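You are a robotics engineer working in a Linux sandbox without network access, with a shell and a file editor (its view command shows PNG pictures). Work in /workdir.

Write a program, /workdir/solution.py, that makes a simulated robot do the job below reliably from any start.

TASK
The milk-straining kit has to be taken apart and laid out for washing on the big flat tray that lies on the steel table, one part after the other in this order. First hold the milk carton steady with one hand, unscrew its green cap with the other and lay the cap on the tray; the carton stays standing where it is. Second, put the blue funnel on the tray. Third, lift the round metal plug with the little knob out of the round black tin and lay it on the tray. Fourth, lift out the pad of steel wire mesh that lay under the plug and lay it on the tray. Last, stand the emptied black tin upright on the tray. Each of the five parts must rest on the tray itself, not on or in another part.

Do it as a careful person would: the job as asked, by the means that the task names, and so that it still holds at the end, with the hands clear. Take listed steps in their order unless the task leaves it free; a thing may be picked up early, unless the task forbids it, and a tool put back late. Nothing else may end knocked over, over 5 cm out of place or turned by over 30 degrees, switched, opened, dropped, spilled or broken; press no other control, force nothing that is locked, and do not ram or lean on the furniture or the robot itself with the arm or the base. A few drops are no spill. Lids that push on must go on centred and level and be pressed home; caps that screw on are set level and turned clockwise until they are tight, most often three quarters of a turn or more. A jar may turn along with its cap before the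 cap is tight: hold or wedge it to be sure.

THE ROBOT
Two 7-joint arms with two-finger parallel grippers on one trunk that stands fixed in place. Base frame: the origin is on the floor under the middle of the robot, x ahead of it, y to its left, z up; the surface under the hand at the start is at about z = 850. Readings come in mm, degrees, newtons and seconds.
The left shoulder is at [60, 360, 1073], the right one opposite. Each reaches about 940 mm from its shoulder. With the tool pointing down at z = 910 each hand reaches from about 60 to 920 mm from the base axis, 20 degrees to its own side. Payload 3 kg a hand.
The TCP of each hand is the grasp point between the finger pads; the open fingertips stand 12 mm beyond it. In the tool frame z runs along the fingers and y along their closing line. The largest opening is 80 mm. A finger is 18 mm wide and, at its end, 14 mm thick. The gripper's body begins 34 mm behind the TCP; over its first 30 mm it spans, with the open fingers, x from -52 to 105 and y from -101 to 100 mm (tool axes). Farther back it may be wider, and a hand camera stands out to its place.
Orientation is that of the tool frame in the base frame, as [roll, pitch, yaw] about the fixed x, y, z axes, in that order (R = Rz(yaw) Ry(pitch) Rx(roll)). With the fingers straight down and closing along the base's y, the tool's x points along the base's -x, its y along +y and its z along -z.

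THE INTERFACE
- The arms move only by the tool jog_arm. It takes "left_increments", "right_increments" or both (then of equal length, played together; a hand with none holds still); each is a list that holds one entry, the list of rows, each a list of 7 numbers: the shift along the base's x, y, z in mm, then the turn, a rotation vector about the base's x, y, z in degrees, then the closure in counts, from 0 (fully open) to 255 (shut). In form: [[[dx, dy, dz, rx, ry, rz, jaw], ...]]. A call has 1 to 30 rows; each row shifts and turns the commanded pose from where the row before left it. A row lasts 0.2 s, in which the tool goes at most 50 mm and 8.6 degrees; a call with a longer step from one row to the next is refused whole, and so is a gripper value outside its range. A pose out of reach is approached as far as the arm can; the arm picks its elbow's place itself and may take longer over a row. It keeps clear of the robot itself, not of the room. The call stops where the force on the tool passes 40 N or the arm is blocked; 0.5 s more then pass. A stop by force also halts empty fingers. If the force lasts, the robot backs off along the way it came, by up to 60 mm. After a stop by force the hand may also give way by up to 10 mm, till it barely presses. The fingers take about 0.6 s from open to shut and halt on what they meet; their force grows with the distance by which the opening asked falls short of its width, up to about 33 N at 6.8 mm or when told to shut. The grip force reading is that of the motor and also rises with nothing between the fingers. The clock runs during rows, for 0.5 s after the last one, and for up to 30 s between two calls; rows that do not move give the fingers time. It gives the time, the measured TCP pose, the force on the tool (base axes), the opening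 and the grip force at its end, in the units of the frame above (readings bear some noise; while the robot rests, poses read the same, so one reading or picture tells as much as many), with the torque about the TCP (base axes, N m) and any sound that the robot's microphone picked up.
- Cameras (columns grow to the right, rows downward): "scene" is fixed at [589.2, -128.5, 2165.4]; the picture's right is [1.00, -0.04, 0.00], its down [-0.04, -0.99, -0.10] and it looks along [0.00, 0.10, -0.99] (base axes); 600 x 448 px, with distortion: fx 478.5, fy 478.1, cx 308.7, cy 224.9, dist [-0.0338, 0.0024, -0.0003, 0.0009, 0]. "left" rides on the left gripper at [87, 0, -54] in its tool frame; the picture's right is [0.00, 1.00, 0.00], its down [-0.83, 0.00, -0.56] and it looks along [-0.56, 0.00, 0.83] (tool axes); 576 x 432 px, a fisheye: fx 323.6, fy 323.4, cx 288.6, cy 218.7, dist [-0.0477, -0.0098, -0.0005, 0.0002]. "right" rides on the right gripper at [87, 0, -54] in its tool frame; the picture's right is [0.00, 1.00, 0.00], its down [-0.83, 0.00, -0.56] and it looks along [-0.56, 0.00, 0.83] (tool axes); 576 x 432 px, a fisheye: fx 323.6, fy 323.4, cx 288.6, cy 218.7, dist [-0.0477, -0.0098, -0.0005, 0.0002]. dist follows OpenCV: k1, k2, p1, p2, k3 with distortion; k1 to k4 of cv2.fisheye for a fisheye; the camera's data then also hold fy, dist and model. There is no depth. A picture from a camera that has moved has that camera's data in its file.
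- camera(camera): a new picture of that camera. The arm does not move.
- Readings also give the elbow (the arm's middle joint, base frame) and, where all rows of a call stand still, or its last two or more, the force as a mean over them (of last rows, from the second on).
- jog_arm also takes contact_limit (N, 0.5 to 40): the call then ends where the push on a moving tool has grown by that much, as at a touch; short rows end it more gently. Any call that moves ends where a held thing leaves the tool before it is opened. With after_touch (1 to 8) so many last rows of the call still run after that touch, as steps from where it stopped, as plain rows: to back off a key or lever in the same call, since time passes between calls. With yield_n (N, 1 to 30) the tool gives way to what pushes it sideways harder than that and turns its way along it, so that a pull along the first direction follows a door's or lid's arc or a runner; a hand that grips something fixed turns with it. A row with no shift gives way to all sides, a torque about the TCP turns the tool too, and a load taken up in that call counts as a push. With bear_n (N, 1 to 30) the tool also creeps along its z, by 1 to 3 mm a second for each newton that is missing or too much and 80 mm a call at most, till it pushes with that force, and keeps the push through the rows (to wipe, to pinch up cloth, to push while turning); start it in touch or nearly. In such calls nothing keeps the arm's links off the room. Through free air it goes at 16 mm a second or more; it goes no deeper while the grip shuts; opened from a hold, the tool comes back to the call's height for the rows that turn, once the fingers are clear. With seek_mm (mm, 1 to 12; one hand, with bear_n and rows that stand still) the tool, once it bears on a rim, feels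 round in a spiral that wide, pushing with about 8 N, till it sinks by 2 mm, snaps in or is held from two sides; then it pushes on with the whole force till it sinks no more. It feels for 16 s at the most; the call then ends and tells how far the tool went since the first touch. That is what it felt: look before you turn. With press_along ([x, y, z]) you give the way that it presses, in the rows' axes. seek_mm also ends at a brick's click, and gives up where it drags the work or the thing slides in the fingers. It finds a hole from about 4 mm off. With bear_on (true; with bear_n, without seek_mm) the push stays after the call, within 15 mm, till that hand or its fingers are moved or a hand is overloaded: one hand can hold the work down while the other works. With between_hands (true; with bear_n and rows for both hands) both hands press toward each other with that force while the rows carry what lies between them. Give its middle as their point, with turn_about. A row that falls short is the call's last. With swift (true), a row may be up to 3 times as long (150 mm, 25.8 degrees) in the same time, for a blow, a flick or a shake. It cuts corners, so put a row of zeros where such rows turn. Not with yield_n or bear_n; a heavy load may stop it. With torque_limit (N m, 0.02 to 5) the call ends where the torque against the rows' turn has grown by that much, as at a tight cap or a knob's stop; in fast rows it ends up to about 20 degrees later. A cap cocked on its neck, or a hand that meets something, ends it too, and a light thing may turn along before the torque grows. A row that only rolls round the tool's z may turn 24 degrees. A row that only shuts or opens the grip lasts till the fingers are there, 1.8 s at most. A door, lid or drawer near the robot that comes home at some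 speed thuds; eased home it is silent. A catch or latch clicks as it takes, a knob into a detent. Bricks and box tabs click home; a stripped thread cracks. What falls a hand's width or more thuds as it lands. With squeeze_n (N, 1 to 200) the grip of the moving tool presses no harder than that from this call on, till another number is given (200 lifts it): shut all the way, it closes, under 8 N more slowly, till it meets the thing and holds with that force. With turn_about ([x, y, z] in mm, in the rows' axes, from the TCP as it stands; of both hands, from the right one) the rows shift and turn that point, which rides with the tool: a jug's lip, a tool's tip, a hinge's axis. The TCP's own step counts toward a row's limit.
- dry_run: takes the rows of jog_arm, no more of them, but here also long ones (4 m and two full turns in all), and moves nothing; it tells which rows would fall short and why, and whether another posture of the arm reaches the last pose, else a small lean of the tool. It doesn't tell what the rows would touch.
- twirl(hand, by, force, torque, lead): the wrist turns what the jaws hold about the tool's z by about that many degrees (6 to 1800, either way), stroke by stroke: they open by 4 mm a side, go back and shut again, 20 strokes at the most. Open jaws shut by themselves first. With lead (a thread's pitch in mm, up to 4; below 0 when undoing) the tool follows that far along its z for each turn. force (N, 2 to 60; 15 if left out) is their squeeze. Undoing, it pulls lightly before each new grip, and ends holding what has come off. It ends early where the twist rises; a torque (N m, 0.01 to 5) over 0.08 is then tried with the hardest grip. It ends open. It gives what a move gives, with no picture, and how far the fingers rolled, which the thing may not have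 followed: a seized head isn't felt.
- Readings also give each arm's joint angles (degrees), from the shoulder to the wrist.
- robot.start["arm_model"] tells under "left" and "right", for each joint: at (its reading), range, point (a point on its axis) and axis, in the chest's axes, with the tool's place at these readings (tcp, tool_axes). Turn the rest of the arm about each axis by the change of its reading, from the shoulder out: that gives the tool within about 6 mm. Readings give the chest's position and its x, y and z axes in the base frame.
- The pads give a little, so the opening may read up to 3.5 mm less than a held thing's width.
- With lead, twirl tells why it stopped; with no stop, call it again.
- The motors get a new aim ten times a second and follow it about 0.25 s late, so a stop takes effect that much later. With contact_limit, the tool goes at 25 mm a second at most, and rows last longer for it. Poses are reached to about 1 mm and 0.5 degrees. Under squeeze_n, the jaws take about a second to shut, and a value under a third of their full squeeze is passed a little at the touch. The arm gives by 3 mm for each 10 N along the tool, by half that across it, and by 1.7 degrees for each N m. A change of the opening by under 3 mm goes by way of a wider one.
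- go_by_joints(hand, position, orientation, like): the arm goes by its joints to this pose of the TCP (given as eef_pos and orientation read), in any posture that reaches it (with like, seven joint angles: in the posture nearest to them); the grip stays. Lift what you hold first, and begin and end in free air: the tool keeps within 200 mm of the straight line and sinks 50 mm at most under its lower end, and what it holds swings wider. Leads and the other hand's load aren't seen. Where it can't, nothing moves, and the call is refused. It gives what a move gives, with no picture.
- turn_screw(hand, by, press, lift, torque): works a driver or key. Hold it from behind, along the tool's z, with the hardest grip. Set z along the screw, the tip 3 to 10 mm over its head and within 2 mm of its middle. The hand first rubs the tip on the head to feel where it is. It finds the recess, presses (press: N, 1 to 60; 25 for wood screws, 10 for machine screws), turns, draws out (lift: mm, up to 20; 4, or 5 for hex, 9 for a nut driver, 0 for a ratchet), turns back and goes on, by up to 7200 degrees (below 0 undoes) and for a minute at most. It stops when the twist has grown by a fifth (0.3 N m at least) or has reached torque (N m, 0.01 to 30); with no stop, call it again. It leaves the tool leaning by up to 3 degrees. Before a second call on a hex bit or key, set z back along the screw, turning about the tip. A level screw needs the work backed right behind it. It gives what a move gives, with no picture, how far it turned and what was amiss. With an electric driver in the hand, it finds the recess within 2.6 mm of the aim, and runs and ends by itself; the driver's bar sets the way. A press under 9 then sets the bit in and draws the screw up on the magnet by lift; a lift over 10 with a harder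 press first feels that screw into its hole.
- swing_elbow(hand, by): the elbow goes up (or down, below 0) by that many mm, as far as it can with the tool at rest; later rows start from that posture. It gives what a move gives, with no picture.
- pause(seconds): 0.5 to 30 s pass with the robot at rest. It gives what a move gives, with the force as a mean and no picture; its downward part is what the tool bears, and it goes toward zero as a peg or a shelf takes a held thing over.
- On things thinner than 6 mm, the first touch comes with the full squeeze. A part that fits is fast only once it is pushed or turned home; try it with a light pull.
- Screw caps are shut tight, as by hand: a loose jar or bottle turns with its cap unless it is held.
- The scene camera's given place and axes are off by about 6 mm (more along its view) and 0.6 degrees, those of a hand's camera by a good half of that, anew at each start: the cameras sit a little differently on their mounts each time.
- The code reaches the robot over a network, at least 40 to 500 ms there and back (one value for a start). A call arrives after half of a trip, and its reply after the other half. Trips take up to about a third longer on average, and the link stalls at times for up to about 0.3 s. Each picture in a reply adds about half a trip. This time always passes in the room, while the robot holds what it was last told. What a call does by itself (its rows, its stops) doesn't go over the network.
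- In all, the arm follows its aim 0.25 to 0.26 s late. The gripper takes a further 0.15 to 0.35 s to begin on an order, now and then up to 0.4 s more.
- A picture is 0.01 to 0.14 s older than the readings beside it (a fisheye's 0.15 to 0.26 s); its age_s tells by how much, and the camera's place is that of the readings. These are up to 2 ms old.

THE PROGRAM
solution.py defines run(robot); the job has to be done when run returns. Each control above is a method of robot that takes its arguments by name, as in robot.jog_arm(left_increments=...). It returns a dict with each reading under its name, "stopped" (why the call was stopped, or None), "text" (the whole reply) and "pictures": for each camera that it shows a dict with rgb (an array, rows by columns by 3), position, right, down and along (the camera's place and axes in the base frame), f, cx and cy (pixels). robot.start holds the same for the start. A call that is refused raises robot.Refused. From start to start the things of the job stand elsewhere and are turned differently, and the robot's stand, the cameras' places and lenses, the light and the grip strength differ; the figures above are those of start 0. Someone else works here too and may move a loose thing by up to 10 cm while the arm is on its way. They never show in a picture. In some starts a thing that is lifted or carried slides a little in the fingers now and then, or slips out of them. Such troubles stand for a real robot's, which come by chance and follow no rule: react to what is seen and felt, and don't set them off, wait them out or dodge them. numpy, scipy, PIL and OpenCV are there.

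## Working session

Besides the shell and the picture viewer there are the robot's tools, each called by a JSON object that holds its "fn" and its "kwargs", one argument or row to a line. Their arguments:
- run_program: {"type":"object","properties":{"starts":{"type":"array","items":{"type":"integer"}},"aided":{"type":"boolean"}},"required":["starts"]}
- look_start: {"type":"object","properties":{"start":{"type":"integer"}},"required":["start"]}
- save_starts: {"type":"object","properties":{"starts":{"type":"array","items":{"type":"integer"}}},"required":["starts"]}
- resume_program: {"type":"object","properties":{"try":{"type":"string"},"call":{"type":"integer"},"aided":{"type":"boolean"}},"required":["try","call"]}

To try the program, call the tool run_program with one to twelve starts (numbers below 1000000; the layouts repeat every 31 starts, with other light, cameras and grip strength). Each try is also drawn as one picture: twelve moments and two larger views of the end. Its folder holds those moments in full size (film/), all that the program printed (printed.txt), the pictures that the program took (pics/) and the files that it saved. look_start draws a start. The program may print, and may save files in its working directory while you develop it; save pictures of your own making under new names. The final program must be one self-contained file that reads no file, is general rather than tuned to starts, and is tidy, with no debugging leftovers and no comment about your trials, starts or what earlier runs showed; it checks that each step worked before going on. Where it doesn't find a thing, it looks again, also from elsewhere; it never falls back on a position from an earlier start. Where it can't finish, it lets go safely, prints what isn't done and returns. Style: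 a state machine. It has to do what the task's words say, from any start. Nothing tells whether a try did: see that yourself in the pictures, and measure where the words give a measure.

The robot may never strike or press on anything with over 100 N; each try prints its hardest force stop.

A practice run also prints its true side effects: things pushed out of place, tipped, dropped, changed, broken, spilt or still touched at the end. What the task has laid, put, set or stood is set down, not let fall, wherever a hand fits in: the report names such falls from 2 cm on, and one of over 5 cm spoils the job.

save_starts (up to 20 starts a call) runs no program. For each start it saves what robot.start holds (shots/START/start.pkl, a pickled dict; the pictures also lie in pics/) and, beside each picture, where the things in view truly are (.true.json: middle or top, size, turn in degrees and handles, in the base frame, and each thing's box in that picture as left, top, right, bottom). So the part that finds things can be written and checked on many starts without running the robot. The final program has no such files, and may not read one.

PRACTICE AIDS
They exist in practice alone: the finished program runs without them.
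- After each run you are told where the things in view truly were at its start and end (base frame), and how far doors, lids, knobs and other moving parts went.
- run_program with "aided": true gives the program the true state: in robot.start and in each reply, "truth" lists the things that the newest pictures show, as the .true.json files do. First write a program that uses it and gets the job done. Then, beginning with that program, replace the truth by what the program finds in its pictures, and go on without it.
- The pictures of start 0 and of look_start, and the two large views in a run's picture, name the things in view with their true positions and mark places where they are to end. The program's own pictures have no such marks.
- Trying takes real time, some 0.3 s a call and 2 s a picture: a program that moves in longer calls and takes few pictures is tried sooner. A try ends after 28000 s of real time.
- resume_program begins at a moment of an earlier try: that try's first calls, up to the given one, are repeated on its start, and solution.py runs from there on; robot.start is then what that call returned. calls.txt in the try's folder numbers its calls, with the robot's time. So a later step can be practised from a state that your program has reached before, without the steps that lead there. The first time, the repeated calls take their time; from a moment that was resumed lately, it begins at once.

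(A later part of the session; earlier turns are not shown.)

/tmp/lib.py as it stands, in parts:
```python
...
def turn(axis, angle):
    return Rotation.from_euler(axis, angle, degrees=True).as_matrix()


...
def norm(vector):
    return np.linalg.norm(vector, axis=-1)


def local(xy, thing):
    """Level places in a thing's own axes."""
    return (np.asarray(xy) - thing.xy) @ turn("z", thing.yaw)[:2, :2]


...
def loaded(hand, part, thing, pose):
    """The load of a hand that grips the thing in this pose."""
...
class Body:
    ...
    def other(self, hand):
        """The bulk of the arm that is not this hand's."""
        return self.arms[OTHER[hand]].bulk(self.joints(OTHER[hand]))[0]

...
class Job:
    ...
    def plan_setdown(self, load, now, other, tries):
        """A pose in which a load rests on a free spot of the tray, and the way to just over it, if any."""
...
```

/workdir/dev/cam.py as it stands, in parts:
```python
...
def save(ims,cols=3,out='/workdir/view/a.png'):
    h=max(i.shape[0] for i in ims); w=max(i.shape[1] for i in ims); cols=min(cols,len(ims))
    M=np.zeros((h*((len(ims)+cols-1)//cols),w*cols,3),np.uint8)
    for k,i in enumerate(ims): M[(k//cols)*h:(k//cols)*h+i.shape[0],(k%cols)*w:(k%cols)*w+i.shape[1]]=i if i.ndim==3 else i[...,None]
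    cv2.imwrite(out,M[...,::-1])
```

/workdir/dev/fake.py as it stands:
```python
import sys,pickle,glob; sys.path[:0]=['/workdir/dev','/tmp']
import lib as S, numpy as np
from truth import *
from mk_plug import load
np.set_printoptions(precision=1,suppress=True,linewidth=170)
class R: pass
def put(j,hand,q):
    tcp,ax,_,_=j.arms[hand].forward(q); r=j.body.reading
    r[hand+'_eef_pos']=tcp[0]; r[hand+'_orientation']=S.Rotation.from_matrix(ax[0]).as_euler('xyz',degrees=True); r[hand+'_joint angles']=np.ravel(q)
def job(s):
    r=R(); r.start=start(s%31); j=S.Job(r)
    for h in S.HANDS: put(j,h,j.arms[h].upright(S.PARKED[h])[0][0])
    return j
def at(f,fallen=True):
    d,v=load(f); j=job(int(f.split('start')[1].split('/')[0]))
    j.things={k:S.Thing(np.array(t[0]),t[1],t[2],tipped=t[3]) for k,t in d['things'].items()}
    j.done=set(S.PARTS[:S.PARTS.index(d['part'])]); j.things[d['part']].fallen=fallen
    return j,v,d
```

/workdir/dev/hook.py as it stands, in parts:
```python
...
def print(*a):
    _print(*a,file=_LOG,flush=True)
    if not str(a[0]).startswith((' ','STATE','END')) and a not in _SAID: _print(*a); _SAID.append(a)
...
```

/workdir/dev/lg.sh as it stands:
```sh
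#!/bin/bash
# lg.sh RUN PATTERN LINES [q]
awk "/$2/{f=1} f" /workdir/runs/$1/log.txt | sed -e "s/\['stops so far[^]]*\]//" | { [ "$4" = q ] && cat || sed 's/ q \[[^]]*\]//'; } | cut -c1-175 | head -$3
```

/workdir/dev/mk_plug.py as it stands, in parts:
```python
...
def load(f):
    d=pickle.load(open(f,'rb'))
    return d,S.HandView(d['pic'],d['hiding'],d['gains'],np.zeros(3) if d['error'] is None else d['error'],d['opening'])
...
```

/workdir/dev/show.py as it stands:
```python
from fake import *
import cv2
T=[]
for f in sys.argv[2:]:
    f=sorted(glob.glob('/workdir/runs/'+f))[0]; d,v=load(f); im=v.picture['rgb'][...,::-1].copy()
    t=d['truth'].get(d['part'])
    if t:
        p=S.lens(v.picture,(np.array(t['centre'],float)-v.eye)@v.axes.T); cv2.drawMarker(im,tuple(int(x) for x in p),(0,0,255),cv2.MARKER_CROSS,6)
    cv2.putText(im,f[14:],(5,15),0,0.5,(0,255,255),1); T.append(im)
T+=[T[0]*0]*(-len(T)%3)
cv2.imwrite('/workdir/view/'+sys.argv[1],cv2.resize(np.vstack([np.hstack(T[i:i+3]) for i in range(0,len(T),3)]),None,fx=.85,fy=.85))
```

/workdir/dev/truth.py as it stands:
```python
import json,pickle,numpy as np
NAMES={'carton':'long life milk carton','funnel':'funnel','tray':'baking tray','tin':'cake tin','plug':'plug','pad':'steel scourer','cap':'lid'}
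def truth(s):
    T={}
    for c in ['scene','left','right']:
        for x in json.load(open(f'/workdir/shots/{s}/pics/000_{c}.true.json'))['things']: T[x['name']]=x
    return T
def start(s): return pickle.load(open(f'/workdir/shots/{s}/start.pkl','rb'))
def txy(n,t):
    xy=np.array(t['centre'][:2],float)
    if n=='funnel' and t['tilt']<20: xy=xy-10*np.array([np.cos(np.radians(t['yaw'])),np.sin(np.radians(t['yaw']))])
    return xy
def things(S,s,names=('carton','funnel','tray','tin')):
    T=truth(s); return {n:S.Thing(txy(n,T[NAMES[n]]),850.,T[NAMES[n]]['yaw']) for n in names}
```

View /workdir/runs/026_start50/film.png

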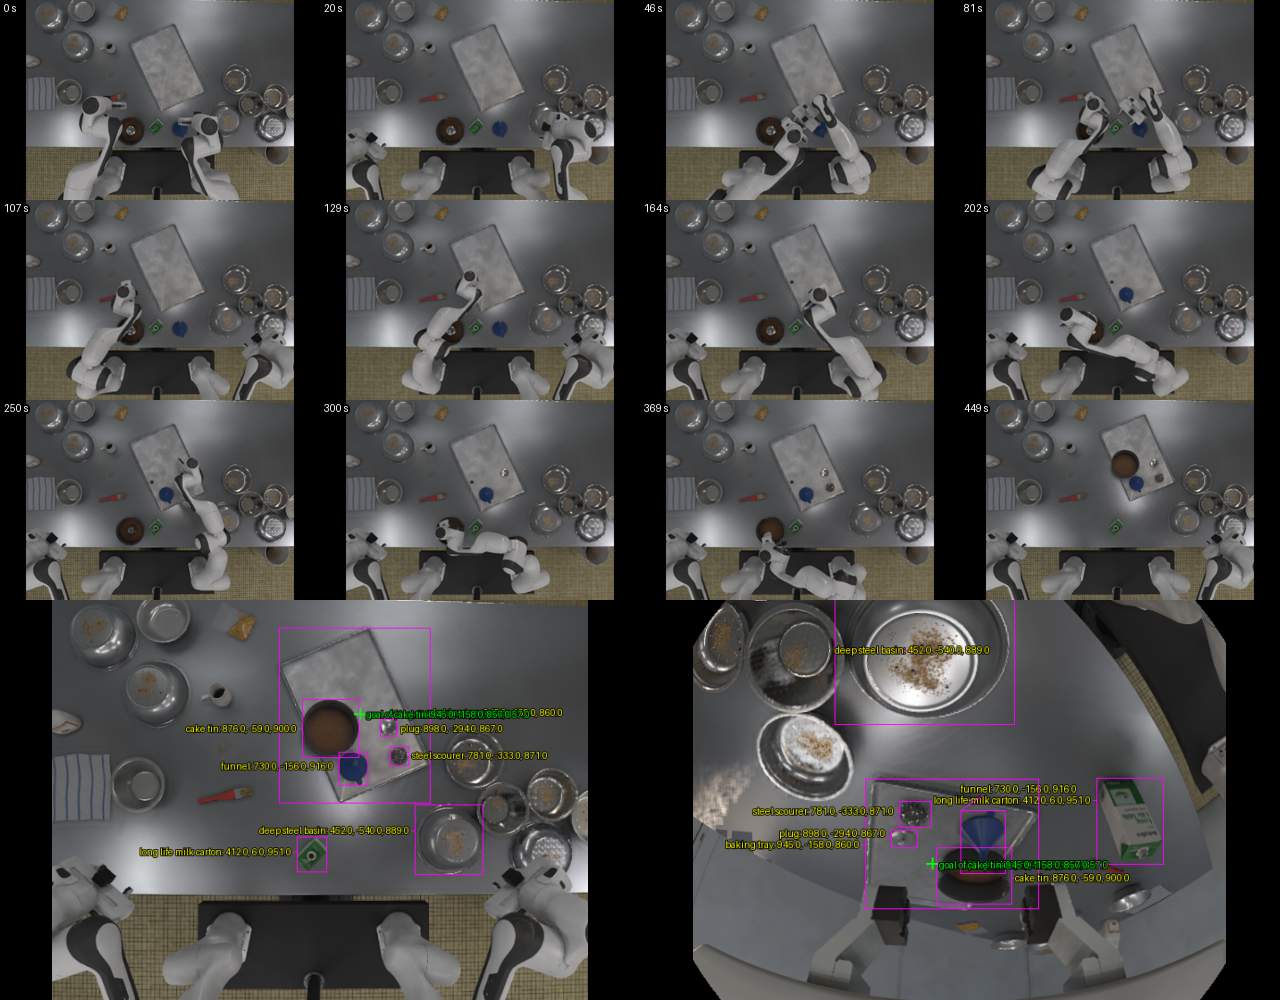

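```bash
cd /workdir/dev && cat > t_50.py <<'EOF'
from fake import *
j,v,d=at(glob.glob('/workdir/runs/026_start50/v188*')[0])
print({k:(t.xy,t.z,t.yaw) for k,t in j.things.items()})
put(j,'right',np.array([54,26,10,110,-6,44,-18.])); j.hand='right'
print(j.body.pose('right'))
j.load=S.loaded('right','tin',j.things.pop('tin'),j.body.pose('right'))
put(j,'right',np.array([53,24,10,110,-5,47,-18.]))
pose,path=j.plan_setdown(j.load,j.body.pose('right'),j.body.other('right'),12)
for p in path:
    c=p[:3]+S.turn('z',p[3])@j.load.offset; print(p,c,S.local(c[:2],j.things['tray']))
EOF
python3 t_50.py; for r in 023_start4 023_start17 023_start22 023_start25 023_start26 023_start36 023_start20 023_start31 023_start39 023_start40 023_start41 023_start42 026_start32 026_start49 026_start52 026_start53; do tac ../runs/$r/log.txt | awk '/STATE confirm tin/{f=1} f{print} /STATE place tin/{if(f)exit}' | tac | grep -E 'jog' | awk '{printf "%s|", $0}' | python3 -c "
import sys,re
L=sys.stdin.read().split('|'); print('$r',[ (re.findall(r'\[([^]]*)\]',l)[0].split()[2], re.findall(r'\[([^]]*)\]',l)[1].split()[2], re.findall(r' w (\S+)',l)[0]) for l in L if l])"; done
```

```text
{'carton': (array([412. ,   9.2]), 850.0, np.float64(-44.5)), 'tray': (array([853.4, -67.2]), 850.0, np.float64(25.5)), 'cap': (array([747.9,  38.9]), 854.0, 0.0), 'funnel': (array([649.5, -72.5]), 854.0, 0.0), 'plug': (array([ 816.6, -216.9]), 854.0, 0.0), 'pad': (array([ 706.1, -257. ]), 854.0, 0.0), 'tin': (array([442.1, 189.4]), 850.0, 0.0)}
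[340.7 201.9 898.8  85.3  -0.5   0. ]
[348.1 192.3 915.8  83.6   0.4   0.6] [449.2 176.8 866.9] [-259.8  394.2]
[ 348.1  192.3 1106.2   83.6    0.4    0.6] [ 449.2  176.8 1057.4] [-259.8  394.2]
[ 377.5  196.6 1106.2   85.6    0.4    0.6] [ 479.1  184.6 1057.4] [-229.4  388.4]
[ 406.9  200.9 1012.4   87.6    0.3    0.5] [508.8 192.5 963.6] [-199.2  382.7]
[ 436.3  205.2 1012.4   89.6    0.3    0.5] [538.5 200.3 963.6] [-169.1  377. ]
[ 465.7  209.5 1004.9   91.6    0.3    0.5] [568.  208.2 956.1] [-139.   371.4]
[ 495.2  213.9 1004.9   93.6    0.3    0.4] [597.4 216.1 956.1] [-109.1  365.9]
[ 524.6  218.2 1004.9   95.5    0.3    0.4] [626.7 223.9 956.1] [-79.3 360.3]
[ 554.   222.5 1004.9   97.5    0.3    0.4] [655.8 231.8 956.1] [-49.6 354.9]
[ 575.6  209.3 1004.9   99.5    0.2    0.4] [677.1 222.2 956.1] [-34.6 337.1]
[ 592.1  184.6 1004.9  101.5    0.2    0.3] [693.  200.9 956.1] [-29.3 311. ]
[ 608.5  159.8 1004.9  103.5    0.2    0.3] [708.8 179.6 956.1] [-24.2 285. ]
[ 624.9  135.  1004.9  105.5    0.2    0.3] [724.5 158.3 956.1] [-19.2 259. ]
[ 641.4  110.3 1004.9  107.5    0.2    0.2] [740.1 137.  956.1] [-14.3 233.1]
[ 657.8   85.5 1004.9  109.5    0.1    0.2] [755.5 115.7 956.1] [ -9.6 207.2]
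[ 674.3   60.7 1004.9  111.5    0.1    0.2] [770.9  94.3 956.1] [ -5.  181.2]
[ 690.7   36.  1004.9  113.5    0.1    0.2] [786.1  72.8 956.1] [ -0.5 155.3]
[ 707.1   11.2 1004.9  115.4    0.1    0.1] [801.2  51.4 956.1] [  3.9 129.5]
[ 723.6  -13.6 1004.9  117.4    0.1    0.1] [816.2  29.8 956.1] [  8.2 103.6]
[ 740.   -38.3 1004.9  119.4    0.1    0.1] [831.    8.2 956.1] [12.3 77.7]
[756.5 -63.1 985.9 121.4   0.    0.1] [845.8 -13.4 937.1] [16.3 51.8]
[772.9 -87.9 959.  123.4   0.    0. ] [860.5 -35.1 910.1] [20.2 25.9]
[ 789.4 -112.7  932.8  125.4    0.     0. ] [875.  -56.8 884. ] [24.  0.]
[ 789.4 -112.7  932.8  125.4    0.     0. ] [875.  -56.8 884. ] [24.  0.]
023_start4 [('931.8', '-3.7', '2.9'), ('901.9', '-2.2', '2.9'), ('901.9', '-1.8', '2.9'), ('902.3', '-1.6', '2.9'), ('901.5', '0.', '44.0'), ('962.2', '0.2', '44.0')]
023_start17 [('996.', '-4.4', '3.6'), ('932.4', '-3.8', '3.6'), ('902.6', '-2.4', '3.4'), ('902.6', '-3.5', '3.4'), ('903.', '-2.3', '3.4'), ('901.8', '-0.6', '43.5'), ('961.1', '-0.7', '43.5')]
023_start22 [('930.', '-3.8', '2.7'), ('901.2', '-3.3', '2.7'), ('901.2', '-2.1', '2.7'), ('901.5', '-1.9', '2.7'), ('901.2', '-0.2', '43.7'), ('960.5', '0.', '43.7')]
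023_start25 [('933.2', '-3.6', '2.8'), ('903.', '-2.5', '2.8'), ('903.', '-1.1', '2.8'), ('903.4', '-3.1', '2.8'), ('903.3', '0.7', '43.7'), ('963.2', '0.', '43.7')]
023_start26 [('934.4', '-2.9', '3.6'), ('931.7', '-4.6', '3.6'), ('902.2', '-2.', '3.6'), ('902.4', '-1.3', '3.6'), ('903.1', '-1.6', '3.6'), ('902.4', '-0.6', '43.3'), ('961.2', '0.9', '43.3')]
023_start36 [('931.9', '-3.9', '4.6'), ('900.9', '-1.6', '4.6'), ('900.9', '-1.5', '4.6'), ('901.', '-2.9', '4.6'), ('900.1', '0.4', '44.4'), ('960.8', '-0.2', '44.4')]
023_start20 [('950.', '-4.2', '4.5'), ('933.4', '-4.3', '4.5'), ('902.', '-1.6', '4.5'), ('902.', '-1.3', '4.5'), ('902.2', '-2.', '4.5'), ('901.9', '-0.3', '44.4'), ('961.8', '0.4', '44.4')]
023_start31 [('932.5', '-4.3', '2.8'), ('902.4', '-3.2', '2.8'), ('902.4', '-2.2', '2.8'), ('902.7', '-2.7', '2.8'), ('901.8', '-0.8', '43.6'), ('961.4', '-0.6', '43.6')]
023_start39 [('931.5', '-3.8', '4.1'), ('901.9', '-2.5', '4.0'), ('901.8', '-1.', '4.0'), ('902.6', '-1.5', '4.0'), ('901.6', '1.1', '44.1'), ('962.2', '-0.6', '44.1')]
023_start40 [('941.1', '-4.2', '2.8'), ('933.8', '-4.4', '2.8'), ('903.3', '-3.3', '2.8'), ('903.3', '-3.5', '2.8'), ('903.8', '-1.7', '2.8'), ('903.3', '-0.1', '44.1'), ('962.2', '0.7', '44.1')]
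023_start41 [('933.3', '-2.6', '2.8'), ('933.6', '-3.8', '2.8'), ('902.1', '-3.1', '2.8'), ('902.4', '-1.5', '2.8'), ('902.7', '-1.2', '2.8'), ('901.6', '0.6', '44.6'), ('962.8', '0.3', '44.6')]
023_start42 [('931.', '-3.9', '3.9'), ('902.1', '-1.4', '3.9'), ('902.3', '-3.3', '3.9'), ('902.6', '-2.7', '3.9'), ('901.5', '0.2', '43.8'), ('962.', '0.4', '43.8')]
026_start32 [('931.7', '-4.1', '2.8'), ('905.9', '-1.1', '2.8'), ('905.9', '-1.6', '2.8'), ('906.7', '-1.7', '2.8'), ('905.5', '-0.2', '44.0'), ('967.4', '-0.2', '44.0')]
026_start49 [('930.1', '-3.3', '4.2'), ('900.8', '-1.2', '4.2'), ('900.8', '-2.4', '4.2'), ('901.', '-2.3', '4.2'), ('900.9', '0.3', '43.9'), ('960.6', '-0.9', '43.9')]
026_start52 [('932.1', '-4.5', '3.6'), ('931.6', '-3.8', '3.6'), ('901.2', '-1.7', '3.2'), ('901.2', '-0.9', '3.2'), ('901.8', '-1.8', '3.2'), ('901.8', '-0.6', '43.7'), ('961.4', '-0.4', '43.7')]
026_start53 [('939.8', '-3.9', '4.2'), ('895.5', '-2.4', '4.2'), ('895.5', '-1.9', '4.2'), ('896.2', '-1.5', '4.2'), ('895.4', '-0.3', '44.4'), ('956.6', '-0.1', '44.4')]
```

```bash
cd /workdir/dev && cat > t_50.py <<'EOF'
from fake import *
j,v,d=at(glob.glob('/workdir/runs/026_start50/v188*')[0])
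for yaw in (85.3,):
  put(j,'right',np.array([54,26,10,110,-6,44,-18.])); j.hand='right'
  j.body.reading['right_eef_pos']=[342.6,197.8,898.]
  j.load=S.loaded('right','tin',j.things.pop('tin'),j.body.pose('right'))
  j.body.reading['right_eef_pos']=[342.5,198.1,922.8]
  pose,path=j.plan_setdown(j.load,j.body.pose('right'),j.body.other('right'),12)
  for p in path:
    c=p[:3]+S.turn('z',p[3])@j.load.offset; print(p,c,S.local(c[:2],j.things['tray']))
  print(S.norm(np.diff(path[:,:3],axis=0)).sum()/28)
EOF
python3 t_50.py; grep -E 'TRUTH moved tray' ../runs/*/log.txt | cut -c1-160; ./lg.sh 026_start50 'STATE give_up' 30 | cut -c1-150;  ./lg.sh 026_start50 'TRUTH moved tray' 300 | grep TRUTH
```

```text
[342.5 198.1 922.8  85.3  -0.5   0. ] [442.  189.7 874.8] [-260.7  409. ]
[342.5 198.1 994.   85.3  -0.5   0. ] [442.  189.7 946. ] [-260.7  409. ]
[ 369.   192.6 1013.8   87.2   -0.5    0. ] [468.8 187.6 965.8] [-237.4  395.5]
[ 395.6  187.1 1013.8   89.1   -0.5    0. ] [495.5 185.4 965.8] [-214.3  382. ]
[ 422.1  181.6 1013.8   91.    -0.5    0. ] [522.  183.2 965.8] [-191.3  368.6]
[ 448.7  176.1 1013.7   92.9   -0.4    0. ] [548.5 181.  965.7] [-168.3  355.3]
[ 475.2  170.6 1005.    94.8   -0.4    0. ] [574.8 178.9 957. ] [-145.5  342. ]
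[ 501.8  165.1 1005.    96.7   -0.4    0. ] [601.  176.7 957. ] [-122.8  328.7]
[ 525.4  154.1 1005.    98.7   -0.4    0. ] [624.2 169.  957. ] [-105.2  311.8]
[ 544.5  134.9 1005.   100.6   -0.3    0. ] [642.8 153.1 957. ] [-95.3 289.5]
[ 563.7  115.7 1005.   102.5   -0.3    0. ] [661.2 137.2 957. ] [-85.4 267.1]
[ 582.8   96.5 1005.   104.4   -0.3    0. ] [679.6 121.2 957. ] [-75.7 244.8]
[ 602.    77.4 1005.   106.3   -0.3    0. ] [697.9 105.2 957. ] [-66.1 222.5]
[ 621.1   58.2 1005.   108.2   -0.2    0. ] [716.1  89.2 957. ] [-56.6 200.3]
[ 640.3   39.  1005.   110.1   -0.2    0. ] [734.1  73.2 957. ] [-47.2 178. ]
[ 659.4   19.8 1005.   112.    -0.2    0. ] [752.1  57.1 957. ] [-37.9 155.8]
[ 678.6    0.6 1005.   113.9   -0.2    0. ] [770.  41. 957.] [-28.7 133.5]
[ 697.7  -18.6 1005.   115.8   -0.1    0. ] [787.7  24.8 957. ] [-19.7 111.3]
[ 716.9  -37.8 1005.   117.8   -0.1    0. ] [805.4   8.6 957. ] [-10.7  89. ]
[ 736.   -57.  1005.   119.7   -0.1    0. ] [822.9  -7.7 957. ] [-1.9 66.8]
[ 755.2  -76.2 1005.   121.6   -0.1    0. ] [840.4 -24.  957. ] [ 6.9 44.5]
[774.4 -95.4 959.  123.5  -0.    0. ] [857.8 -40.4 911. ] [15.5 22.3]
[ 793.5 -114.6  932.   125.4    0.     0. ] [875.  -56.8 884. ] [24.  0.]
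[ 793.5 -114.6  932.   125.4    0.     0. ] [875.  -56.8 884. ] [24.  0.]
24.45553926612666
../runs/014_start12/log.txt:   TRUTH moved tray [912.0, -59.0, 860.0] -> [909.0, -61.0, 860.0] yaw 98.0 tilt 0
../runs/026_start50/log.txt:   TRUTH moved tray [865.0, -79.0, 860.0] -> [945.0, -158.0, 860.0] yaw -156.0 tilt 0
STATE give_up tin cpu 43
  219 t=438.6 jog14 r [ 792.9 -115.2  944.8] F [-0.4  0.   0.3] w 4.8 40.4 stopped in row 3 (right hand): the force on the tool changed by as much as 
  220 t=440.0 jog7 r [ 793.4 -115.3  944.7] F [-0.3  0.   0.5] w 4.8 39.9 stopped in row 4 (right hand): the force on the tool changed by as much as w
  221 t=441.0 jog2 r [ 792.2 -115.6  944.6] F [-0.6  0.4  1.1] w 4.8 40.2  
  222 t=442.4 jog1 r [ 792.2 -115.6  944.6] F [0.3 0.3 0.6] w 43.6 0.0  
  223 t=443.8 jog4 r [ 793.2 -115.5  994.6] F [-0.5  0.1  0.3] w 43.6 0.1  
  224 t=448.9 jog22 r [ 380.9 -519.6 1300.1] F [-0.2  0.  -0.7] w 43.6 0.0  
Not laid on the tray: tin
END {'plug', 'pad', 'funnel', 'cap'}
   TRUTH moved tray [865.0, -79.0, 860.0] -> [945.0, -158.0, 860.0] yaw -156.0 tilt 0
   TRUTH moved plug [820.0, -216.0, 867.0] -> [898.0, -294.0, 867.0] yaw -122.0 tilt 0
   TRUTH moved cap [747.0, 42.0, 859.0] -> [829.0, -35.0, 859.0] yaw -78.0 tilt 180
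```

```bash
cd /workdir && ls runs/026_start50/pics | tail -12; python3 - <<'EOF'
from PIL import Image
a=Image.open('/workdir/runs/026_start50/film/11_449s.png'); print(a.size)
b=Image.open('/workdir/runs/026_start50/film/10_369s.png')
w,h=a.size
c=Image.new('RGB',(1200,700)); box=(int(w*.35),int(h*.08),int(w*.75),int(h*.7))
c.paste(b.crop(box).resize((600,700)),(0,0)); c.paste(a.crop(box).resize((600,700)),(600,0)); c.save('/workdir/view/a.png')
EOF
grep -E '^  (19[2-9]|20[0-9]|21[0-9]) ' runs/026_start50/log.txt | grep -E "\['" | cut -c1-400 | head
```

```text
201_right.json
201_right.png
203_right.json
203_right.png
205_right.json
205_right.png
217_right.json
217_right.png
220_right.json
220_right.png
222_right.json
222_right.png
(640, 400)
  203 t=419.8 jog6 r [ 791.9 -114.   944.8] F [ 1.2  0.3 -0.4] w 4.5 40.2 q [  15   50    6   61   -5   69 -105] stopped in row 4 (right hand): the force on the tool passed its limit at 40 N (the reading ['stops so far: 1, the hardest at 40 N']
  204 t=420.6 jog1 r [ 791.9 -113.9  944.9] F [-1.  -1.3  0.2] w 4.5 40.2 q [  15   50    6   61   -5   69 -105]  ['stops so far: 1, the hardest at 40 N']
  205 t=421.6 jog2 r [ 792.3 -114.2  960.5] F [-0.9 -2.   0. ] w 4.5 40.6 q [  15   50    6   60   -5   71 -105]  ['stops so far: 1, the hardest at 40 N']
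  206 t=423.9 jog6 r [ 793.3 -115.   944. ] F [-5.2 -1.2 17.4] w 4.5 39.3 q [  15   52    6   58   -6   71 -105]  ['stops so far: 1, the hardest at 40 N']
  207 t=424.6 jog1 r [ 793.4 -115.4  944. ] F [-3.8 -0.7 24. ] w 4.5 39.6 q [  15   52    6   58   -6   71 -105]  ['stops so far: 1, the hardest at 40 N']
  208 t=425.6 jog2 r [ 794.2 -115.3  944.9] F [ 0.4  0.6 -0.8] w 4.4 40.3 q [  15   51    6   60   -6   70 -105]  ['stops so far: 1, the hardest at 40 N']
  209 t=426.4 jog1 r [ 794.2 -115.3  944.9] F [-0.2  0.8 -1.2] w 4.4 39.7 q [  15   51    6   60   -6   70 -105]  ['stops so far: 1, the hardest at 40 N']
  210 t=427.4 jog2 r [ 795.  -115.2  960.2] F [-0.5 -1.5  0.4] w 4.8 39.9 q [  15   51    6   58   -6   72 -105]  ['stops so far: 1, the hardest at 40 N']
  211 t=429.7 jog6 r [ 793.7 -114.8  942.5] F [ 0.9 -0.8 12.2] w 4.6 39.7 q [  15   51    7   59   -6   70 -105]  ['stops so far: 1, the hardest at 40 N']
  212 t=430.5 jog1 r [ 793.6 -114.8  942.4] F [ 0.  -1.8 13. ] w 4.6 39.9 q [  15   51    7   59   -6   70 -105]  ['stops so far: 1, the hardest at 40 N']
```

View /workdir/view/a.png

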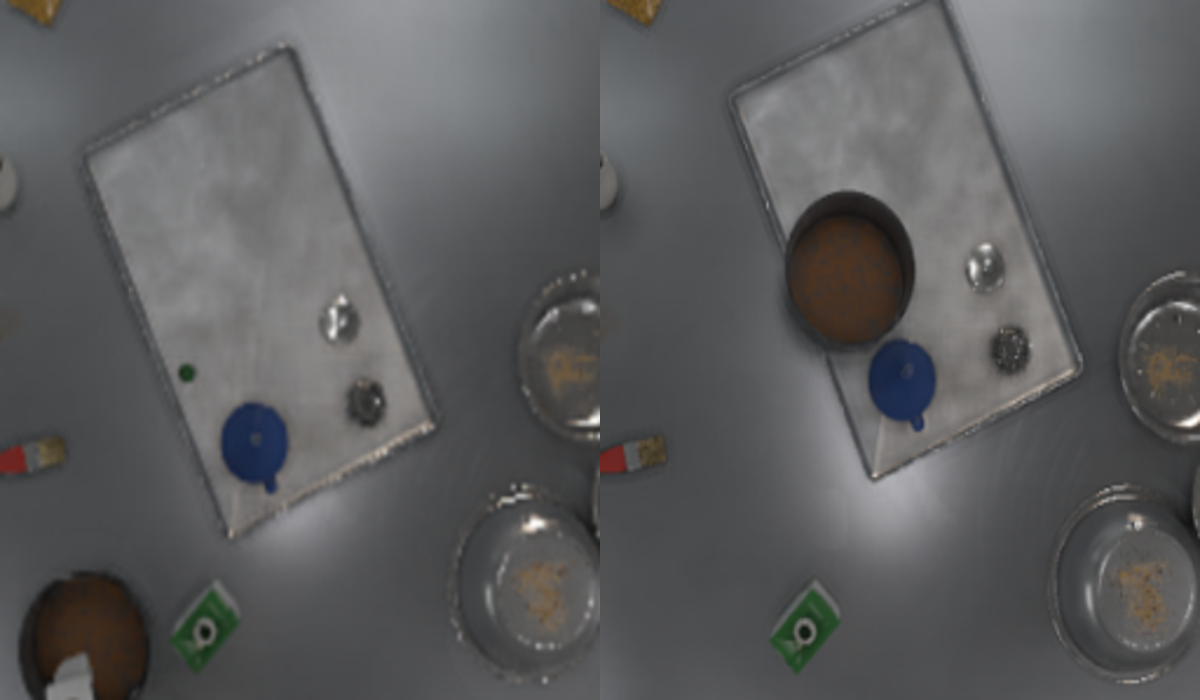

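```bash
cd /workdir && ls runs/026_start50/pics | grep png | tail -22 | tr '\n' ' '; python3 - <<'EOF'
from PIL import Image, ImageDraw
import glob
fs=sorted(glob.glob('/workdir/runs/026_start50/pics/*right.png'))
fs=[f for f in fs if 186<=int(f.split('/')[-1][:3])<=222]
fs=fs[:7]+fs[-2:]
c=Image.new('RGB',(1440,1080))
for i,f in enumerate(fs):
    im=Image.open(f).resize((480,360)); ImageDraw.Draw(im).text((5,5),f[-13:],fill='yellow'); c.paste(im,(i%3*480,i//3*360))
c.save('/workdir/view/a.png')
EOF
```

```text
114_right.png 117_right.png 119_right.png 132_right.png 134_right.png 136_right.png 144_scene.png 151_right.png 154_right.png 156_right.png 165_right.png 167_right.png 185_right.png 187_right.png 189_right.png 196_scene.png 201_right.png 203_right.png 205_right.png 217_right.png 220_right.png 222_right.png 
```

View /workdir/view/a.png

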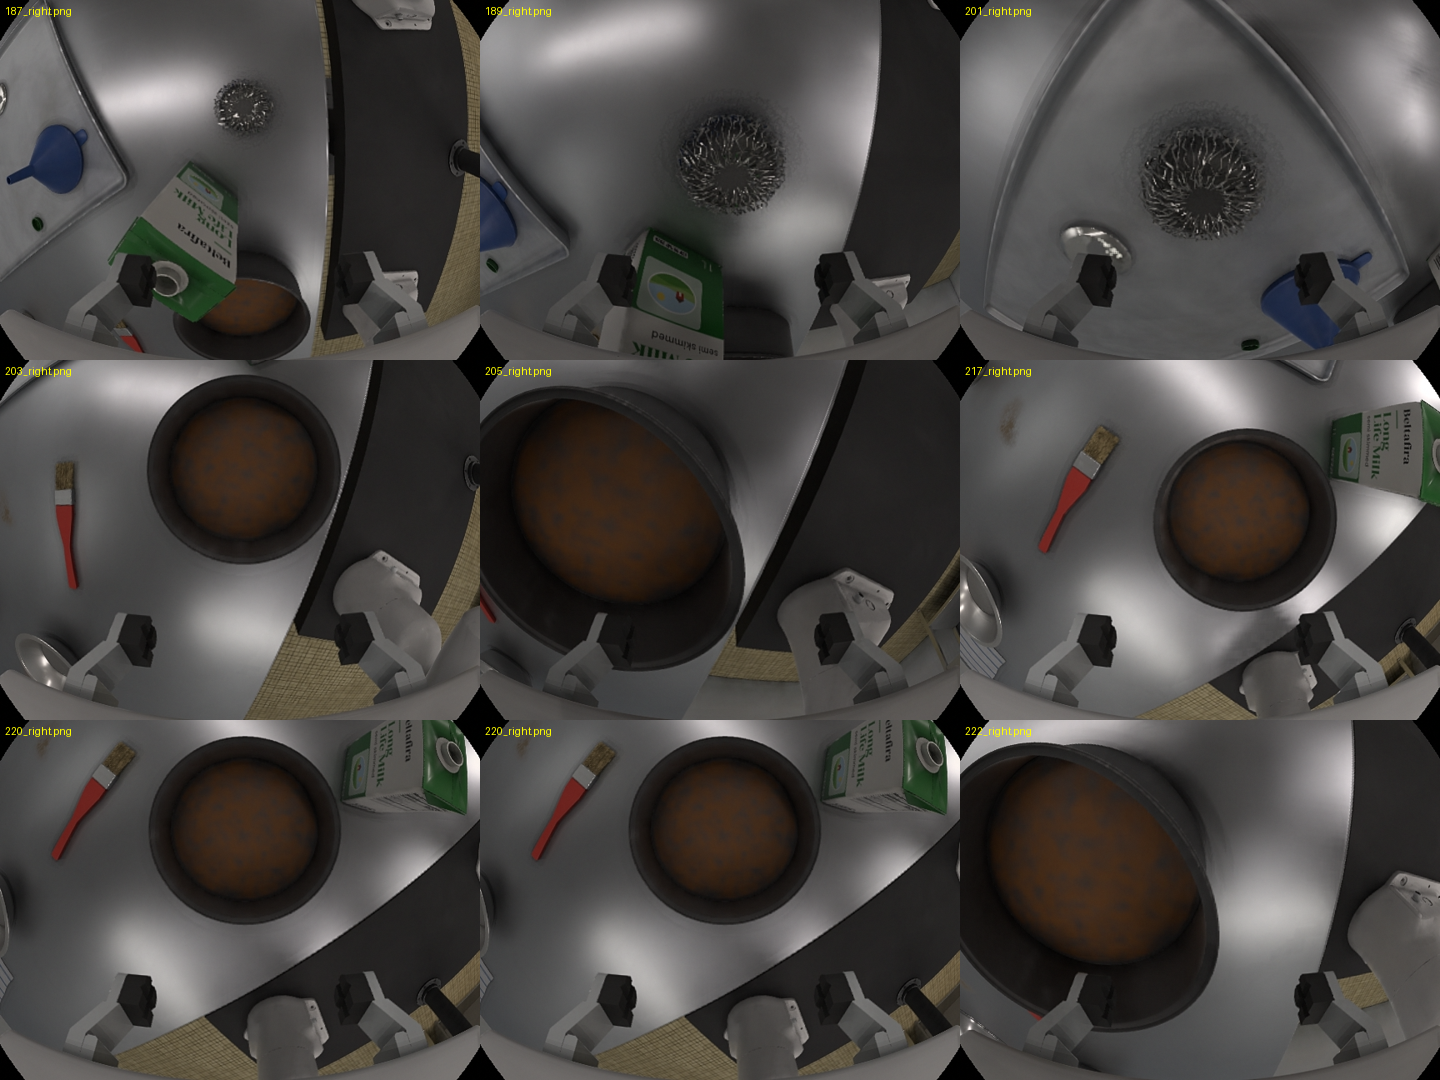

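```bash
cd /workdir && cat > solution.py <<'EOF'
def show(r):
    print(r['t'], r['right_eef_pos'], r['right_orientation'], r['right_contact_force'], r['right_moment'], r['right_grip_width'])
    for t in r.get('truth') or []:
        if t['name'] in ('cake tin','baking tray','funnel'): print('   ',t['name'],t['centre'],t['yaw'],t['tilt'])
def run(robot):
    show(robot.start)
    show(robot.camera(camera='right')); show(robot.camera(camera='scene'))
    for i in range(3):
        robot.jog_arm(right_increments=[[[0,0,10,0,0,0,255]]*4+[[0,0,0,0,0,0,255]]*3])
        show(robot.camera(camera='right'))
EOF
```

```text
(no output)
```

{"fn": "resume_program", "kwargs": {
  "try": "026_start50",
  "call": 193,
  "aided": true
}}

```text
start 50: the program crashed; ended at 409 s after 1 calls; force stops 0; side effects: tray was pushed out of place; cake tin is still touched; funnel is still touched; picture: runs/027_start50/film.png
truly, at the start (base frame, mm): long life milk carton middle [412.0, 6.0, 951.0], turned 135.0 degrees; funnel middle [372.0, -183.0, 912.0], turned -160.0 degrees; baking tray middle [865.0, -79.0, 860.0], turned -155.0 degrees; plug middle [370.0, 200.0, 902.0], turned -90.0 degrees; steel scourer middle [370.0, 200.0, 871.0], turned -90.0 degrees; cake tin middle [370.0, 200.0, 887.0], turned -90.0 degrees; lid middle [412.0, 6.0, 1051.0], turned 135.0 degrees; pastry brush middle [620.0, 350.0, 855.0], turned -78.0 degrees
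truly, at the end (base frame, mm): long life milk carton middle [412.0, 6.0, 951.0], turned 135.0 degrees; funnel middle [728.0, -156.0, 915.0], turned -155.0 degrees; baking tray middle [945.0, -158.0, 860.0], turned -156.0 degrees; plug middle [898.0, -294.0, 867.0], turned -122.0 degrees; steel scourer middle [781.0, -333.0, 871.0], turned -120.0 degrees; cake tin middle [879.0, -58.0, 901.0], turned -54.0 degrees; lid middle [829.0, -35.0, 859.0], turned -78.0 degrees
408.8 [794.2, -115.2, 942.0] [180.0, 0.1, -54.4] [-1.2, 0.9, 13.4] [-0.22, 0.43, 0.0] 4.7
    funnel [728.0, -156.0, 915.0] -155.0 0
    baking tray [945.0, -158.0, 860.0] -156.0 0
    cake tin [879.0, -58.0, 901.0] -54.0 6
Traceback (most recent call last):
  File "solution.py", line 7, in run
    show(robot.camera(camera='right')); show(robot.camera(camera='scene'))
    ~~~~^^^^^^^^^^^^^^^^^^^^^^^^^^^^^^
  File "solution.py", line 2, in show
    print(r['t'], r['right_eef_pos'], r['right_orientation'], r['right_contact_force'], r['right_moment'], r['right_grip_width'])
          ~^^^^^
KeyError: 't'
```

```bash
cd /workdir && cat > solution.py <<'EOF'
import numpy as np
def show(r):
    print(r.get('t'), r.get('right_eef_pos'), r.get('right_contact_force'), r.get('right_moment'), r.get('right_grip_width'), r.get('right_grip_force'), r.get('stopped'),[(t['name'],t['centre'],t['tilt']) for t in r.get('truth') or [] if t['name'] in ('cake tin','baking tray')])
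def run(robot):
    show(robot.start)
    rows=[[0,0,14,0,0,0,255],[0,0,28,0,0,0,255],[0,0,28,0,0,0,255],[20,-4,20,0,0,2,255]]+[[26.5,-5.5,-1.5,0,0,1.9,255]]*6+[[19.2,-19.2,0,0,0,1.9,255]]*10
    for i in range(0,len(rows),2):
        show(robot.jog_arm(right_increments=[rows[i:i+2]]))
    robot.camera(camera='right')
EOF
```

```text
(no output)
```

{"fn": "resume_program", "kwargs": {
  "try": "026_start50",
  "call": 192,
  "aided": true
}}

```text
start 50: the program ran to its end; ended at 412 s after 11 calls; force stops 0; side effects: cake tin was dropped, not set down; cake tin was let fall 11 cm into its place; picture: runs/028_start50/film.png
truly, at the start (base frame, mm): long life milk carton middle [412.0, 6.0, 951.0], turned 135.0 degrees; funnel middle [372.0, -183.0, 912.0], turned -160.0 degrees; baking tray middle [865.0, -79.0, 860.0], turned -155.0 degrees; plug middle [370.0, 200.0, 902.0], turned -90.0 degrees; steel scourer middle [370.0, 200.0, 871.0], turned -90.0 degrees; cake tin middle [370.0, 200.0, 887.0], turned -90.0 degrees; lid middle [412.0, 6.0, 1051.0], turned 135.0 degrees; pastry brush middle [620.0, 350.0, 855.0], turned -78.0 degrees
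truly, at the end (base frame, mm): long life milk carton middle [412.0, 6.0, 951.0], turned 135.0 degrees; funnel middle [641.0, -76.0, 916.0], turned -155.0 degrees; baking tray middle [865.0, -79.0, 860.0], turned -155.0 degrees; plug middle [820.0, -216.0, 867.0], turned -121.0 degrees; steel scourer middle [705.0, -257.0, 871.0], turned -119.0 degrees; cake tin middle [499.0, 178.0, 887.0], turned -89.0 degrees; lid middle [747.0, 42.0, 859.0], turned -78.0 degrees; pastry brush middle [620.0, 350.0, 855.0], turned -78.0 degrees
402.0 [342.7, 198.0, 922.9] [0.3, 0.1, -4.2] [0.04, 0.37, -0.04] 2.8 40.5 None [('baking tray', [865.0, -79.0, 860.0], 0), ('cake tin', [439.0, 184.0, 911.0], 1)]
403.0 [343.3, 198.8, 965.0] [0.3, 0.6, -4.6] [0.03, 0.43, 0.03] 2.8 39.1 None [('baking tray', [865.0, -79.0, 860.0], 0), ('cake tin', [439.0, 184.0, 954.0], 0)]
404.1 [363.4, 194.6, 1013.0] [-0.7, -0.5, -4.3] [0.07, 0.4, 0.04] 2.8 40.6 None [('baking tray', [865.0, -79.0, 860.0], 0), ('cake tin', [460.0, 184.0, 1002.0], 1)]
405.4 [416.5, 183.5, 1011.0] [-0.3, 0.3, -0.7] [0.04, -0.01, -0.01] 0.1 28.3 None [('baking tray', [865.0, -79.0, 860.0], 0), ('cake tin', [499.0, 178.0, 888.0], 0)]
406.1 [416.4, 184.0, 1012.0] [-0.2, 0.5, 0.7] [-0.02, -0.02, 0.0] 0.1 27.4 stopped in row 1 (right hand): the held thing left the tool; the commanded pose is now the measured one [('baking tray', [865.0, -79.0, 860.0], 0), ('cake tin', [499.0, 178.0, 887.0], 0)]
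407.1 [468.4, 172.0, 1008.0] [-1.0, 0.2, -0.4] [-0.01, -0.02, -0.04] 0.1 28.0 None [('baking tray', [865.0, -79.0, 860.0], 0), ('cake tin', [499.0, 178.0, 887.0], 0)]
408.2 [508.1, 133.0, 1007.3] [0.3, 0.5, 0.4] [-0.04, -0.02, -0.02] 0.1 27.7 None [('baking tray', [865.0, -79.0, 860.0], 0), ('cake tin', [499.0, 178.0, 887.0], 0)]
409.2 [545.2, 95.9, 1007.2] [-0.2, 0.6, 0.5] [-0.02, -0.03, 0.02] 0.1 28.1 None [('baking tray', [865.0, -79.0, 860.0], 0), ('cake tin', [499.0, 178.0, 887.0], 0)]
410.2 [584.1, 56.8, 1008.3] [0.0, -0.3, 0.8] [-0.04, -0.05, -0.02] 0.1 27.8 None [('baking tray', [865.0, -79.0, 860.0], 0), ('cake tin', [499.0, 178.0, 887.0], 0)]
411.3 [622.8, 18.0, 1009.1] [-0.8, -0.1, -0.6] [-0.01, -0.02, 0.03] 0.1 27.9 None [('baking tray', [865.0, -79.0, 860.0], 0), ('cake tin', [499.0, 178.0, 887.0], 0)]
412.3 [660.0, -19.5, 1009.1] [-0.9, 0.1, -0.1] [-0.02, -0.04, 0.0] 0.1 27.6 None [('baking tray', [865.0, -79.0, 860.0], 0), ('cake tin', [499.0, 178.0, 887.0], 0)]
```

```bash
cd /workdir/dev && ./lg.sh 026_start43 'FELL plug' 900 | grep -E 'FELL|STATE (hover|grasp|place|give)|see plug|plug\)|TRUTH|left the' | cut -c1-130| head -60
```

```text
FELL plug [705.0, 195.0, 883.0] yaw -149.0 tilt 0
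     see plug 0.48 seen 1.00 [703.9 194.7] z 870 yaw 0.0  err [-1.1 -0.3] 
pick (plug): the plug was not where it had been
     see plug 0.49 seen 1.00 [704.8 194.6] z 870 yaw 0.0  err [-0.2 -0.4] 
STATE hover plug cpu 19
     see plug 0.37 seen 1.00 [704.5 193.8] z 870 yaw 0.0  err [-0.5 -1.2] 
STATE grasp plug cpu 20
STATE place plug cpu 20
  103 t=243.0 jog13 l [760.8  63.1 906.7] F [-0.6 -0.1 -0.7] w 0.0 26.2 stopped in row 13 (left hand): the held thing left the too
place (plug): the part slipped from the left hand
FELL plug [746.0, 103.0, 867.0] yaw -149.0 tilt 0
     see plug 0.38 seen 1.00 [747.7  98.5] z 889 yaw 0.0  err [ 1.7 -4.5] 
pick (plug): the plug was not where it had been
     see plug 0.39 seen 1.00 [746.7 101.2] z 889 yaw 0.0  err [ 0.7 -1.8] 
STATE hover plug cpu 23
     see plug 0.20 seen 1.00 [755.2 116.1] z 889 yaw 0.0  err [ 9.2 13.1] 
hover (plug): the plug has moved
     see plug 0.15 seen 1.00 [716.  164.3] z 854 yaw 11.0 tipped err [-30.   61.3] 
     see plug 0.49 seen 1.00 [638.9 324.6] z 850 yaw 29.0 tipped err [-107.1  221.6] 
pick (plug): the plug was not where it had been
     see plug 0.33 seen 1.00 [629.9 327.1] z 850 yaw 19.0 tipped err [-116.1  224.1] 
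STATE hover plug cpu 35
     see plug 0.30 seen 1.00 [575.9 251.4] z 850 yaw 19.0  err [-170.1  148.4] 
hover (plug): the plug has moved
     see plug 0.15 seen 1.00 [643.6 229.3] z 850 yaw 19.0  err [-102.4  126.3] 
pick (plug): the plug is nowhere to be seen
     see plug 0.34 seen 1.00 [629.8 326.9] z 850 yaw 14.0 tipped err [-116.2  223.9] 
STATE hover plug cpu 68
     see plug 0.20 seen 1.00 [621.9 370. ] z 850 yaw -163.0 tipped err [-124.1  267. ] 
hover (plug): the plug has moved
     see plug 0.41 seen 1.00 [734.9 126.3] z 889 yaw 14.0  err [-11.1  23.3] 
pick (plug): the plug was not where it had been
```

```bash
cd /workdir/dev && ls ../runs/026_start43/v1[01]*; for s in 48 51 54 53 45; do ls ../runs/026_start$s/v*_plug.pkl | sed 's/.*\///' | sed -n 3,7p | tr '\n' ' '; echo; done;  ls ../runs/026_start45/v*_pad.pkl | sed 's/.*\///' | head -12 | tr '\n' ' '
```

```text
../runs/026_start43/v108_l_pick_plug.pkl
../runs/026_start43/v110_l_pick_plug.pkl
../runs/026_start43/v112_l_hover_plug.pkl
../runs/026_start43/v115_l_pick_plug.pkl
../runs/026_start43/v117_l_pick_plug.pkl
../runs/026_start43/v119_l_pick_plug.pkl
v105_l_pick_plug.pkl v108_r_pick_plug.pkl v115_r_pick_plug.pkl v118_l_pick_plug.pkl v120_l_pick_plug.pkl 
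v106_r_pick_plug.pkl v108_r_pick_plug.pkl v110_r_pick_plug.pkl v112_r_hover_plug.pkl v115_r_pick_plug.pkl 
v107_l_pick_plug.pkl v109_l_pick_plug.pkl v111_l_pick_plug.pkl v113_l_pick_plug.pkl v116_r_pick_plug.pkl 
v112_l_pick_plug.pkl v114_l_pick_plug.pkl v116_l_hover_plug.pkl v129_l_confirm_plug.pkl 
v104_l_pick_plug.pkl v106_l_pick_plug.pkl v108_l_hover_plug.pkl v121_l_confirm_plug.pkl 
v123_l_pick_pad.pkl v125_l_pick_pad.pkl v127_l_pick_pad.pkl v129_l_hover_pad.pkl v137_l_pick_pad.pkl v139_l_hover_pad.pkl v150_l_pick_pad.pkl v152_l_pick_pad.pkl v154_l_hover_pad.pkl v157_l_pick_pad.pkl v159_l_pick_pad.pkl v161_l_pick_pad.pkl 
```

```bash
cd /workdir/dev && python3 show.py a.png '026_start48/v105*' '026_start54/v109*' '026_start51/v110*' '026_start51/v112*' '026_start53/v114*' '026_start53/v116*' '026_start45/v152*' '026_start45/v154*' '026_start43/v117*'
```

```text
(no output)
```

View /workdir/view/a.png

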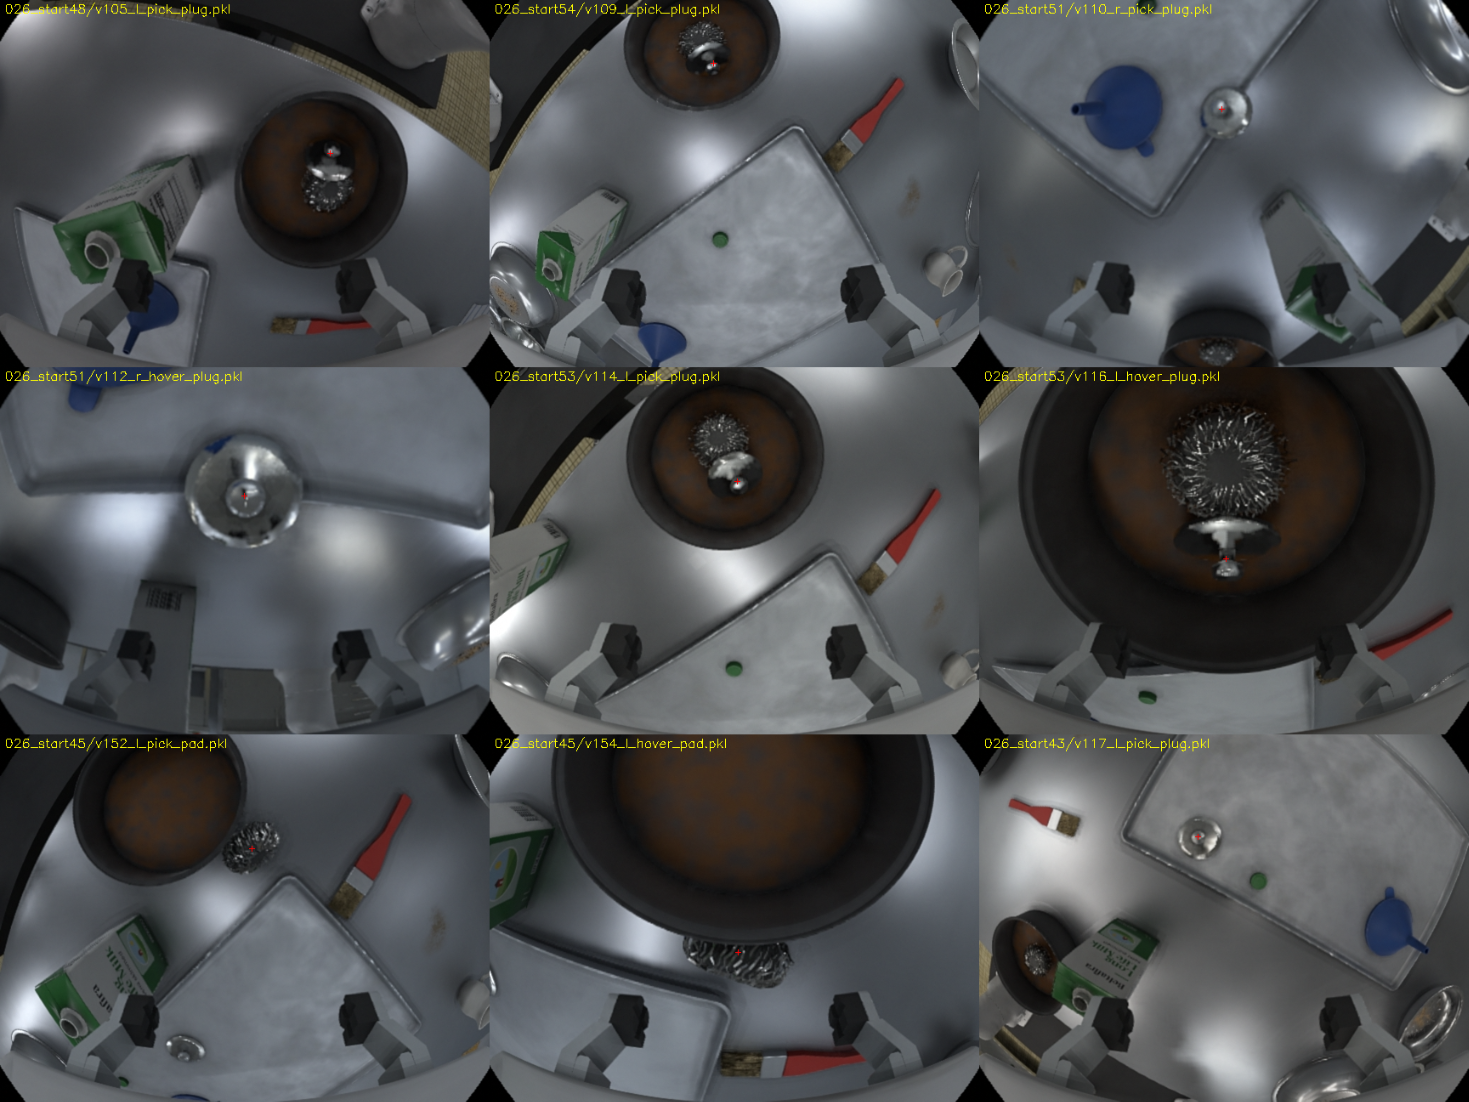

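```bash
cd /workdir && cat > solution.py <<'EOF'
import pickle
def show(r):
    print(r.get('t'), r.get('right_eef_pos'), r.get('right_contact_force'), r.get('right_moment'), r.get('right_grip_width'), r.get('right_grip_force'), r.get('stopped'),[(t['name'],t['centre'],t['tilt']) for t in r.get('truth') or [] if t['name'] in ('cake tin',)])
def run(robot):
    show(robot.start); P=[robot.camera(camera='right')['pictures']['right']]
    for i in range(3 if robot.start['right_eef_pos'][0]>600 else 1):
        show(robot.jog_arm(right_increments=[[[0,0,15,0,0,0,255]]*4+[[0,0,0,0,0,0,255]]*3]))
        P.append(robot.camera(camera='right')['pictures']['right'])
    pickle.dump(P,open('p.pkl','wb'))
    if robot.start['right_eef_pos'][0]>600:
        for i in range(8):
            r=robot.jog_arm(right_increments=[[[0,0,-3,0,0,0,255]]*20],contact_limit=6); show(r)
            if r['right_contact_force'][2]>1 or r['right_eef_pos'][2]<950: break
EOF
```

```text
(no output)
```

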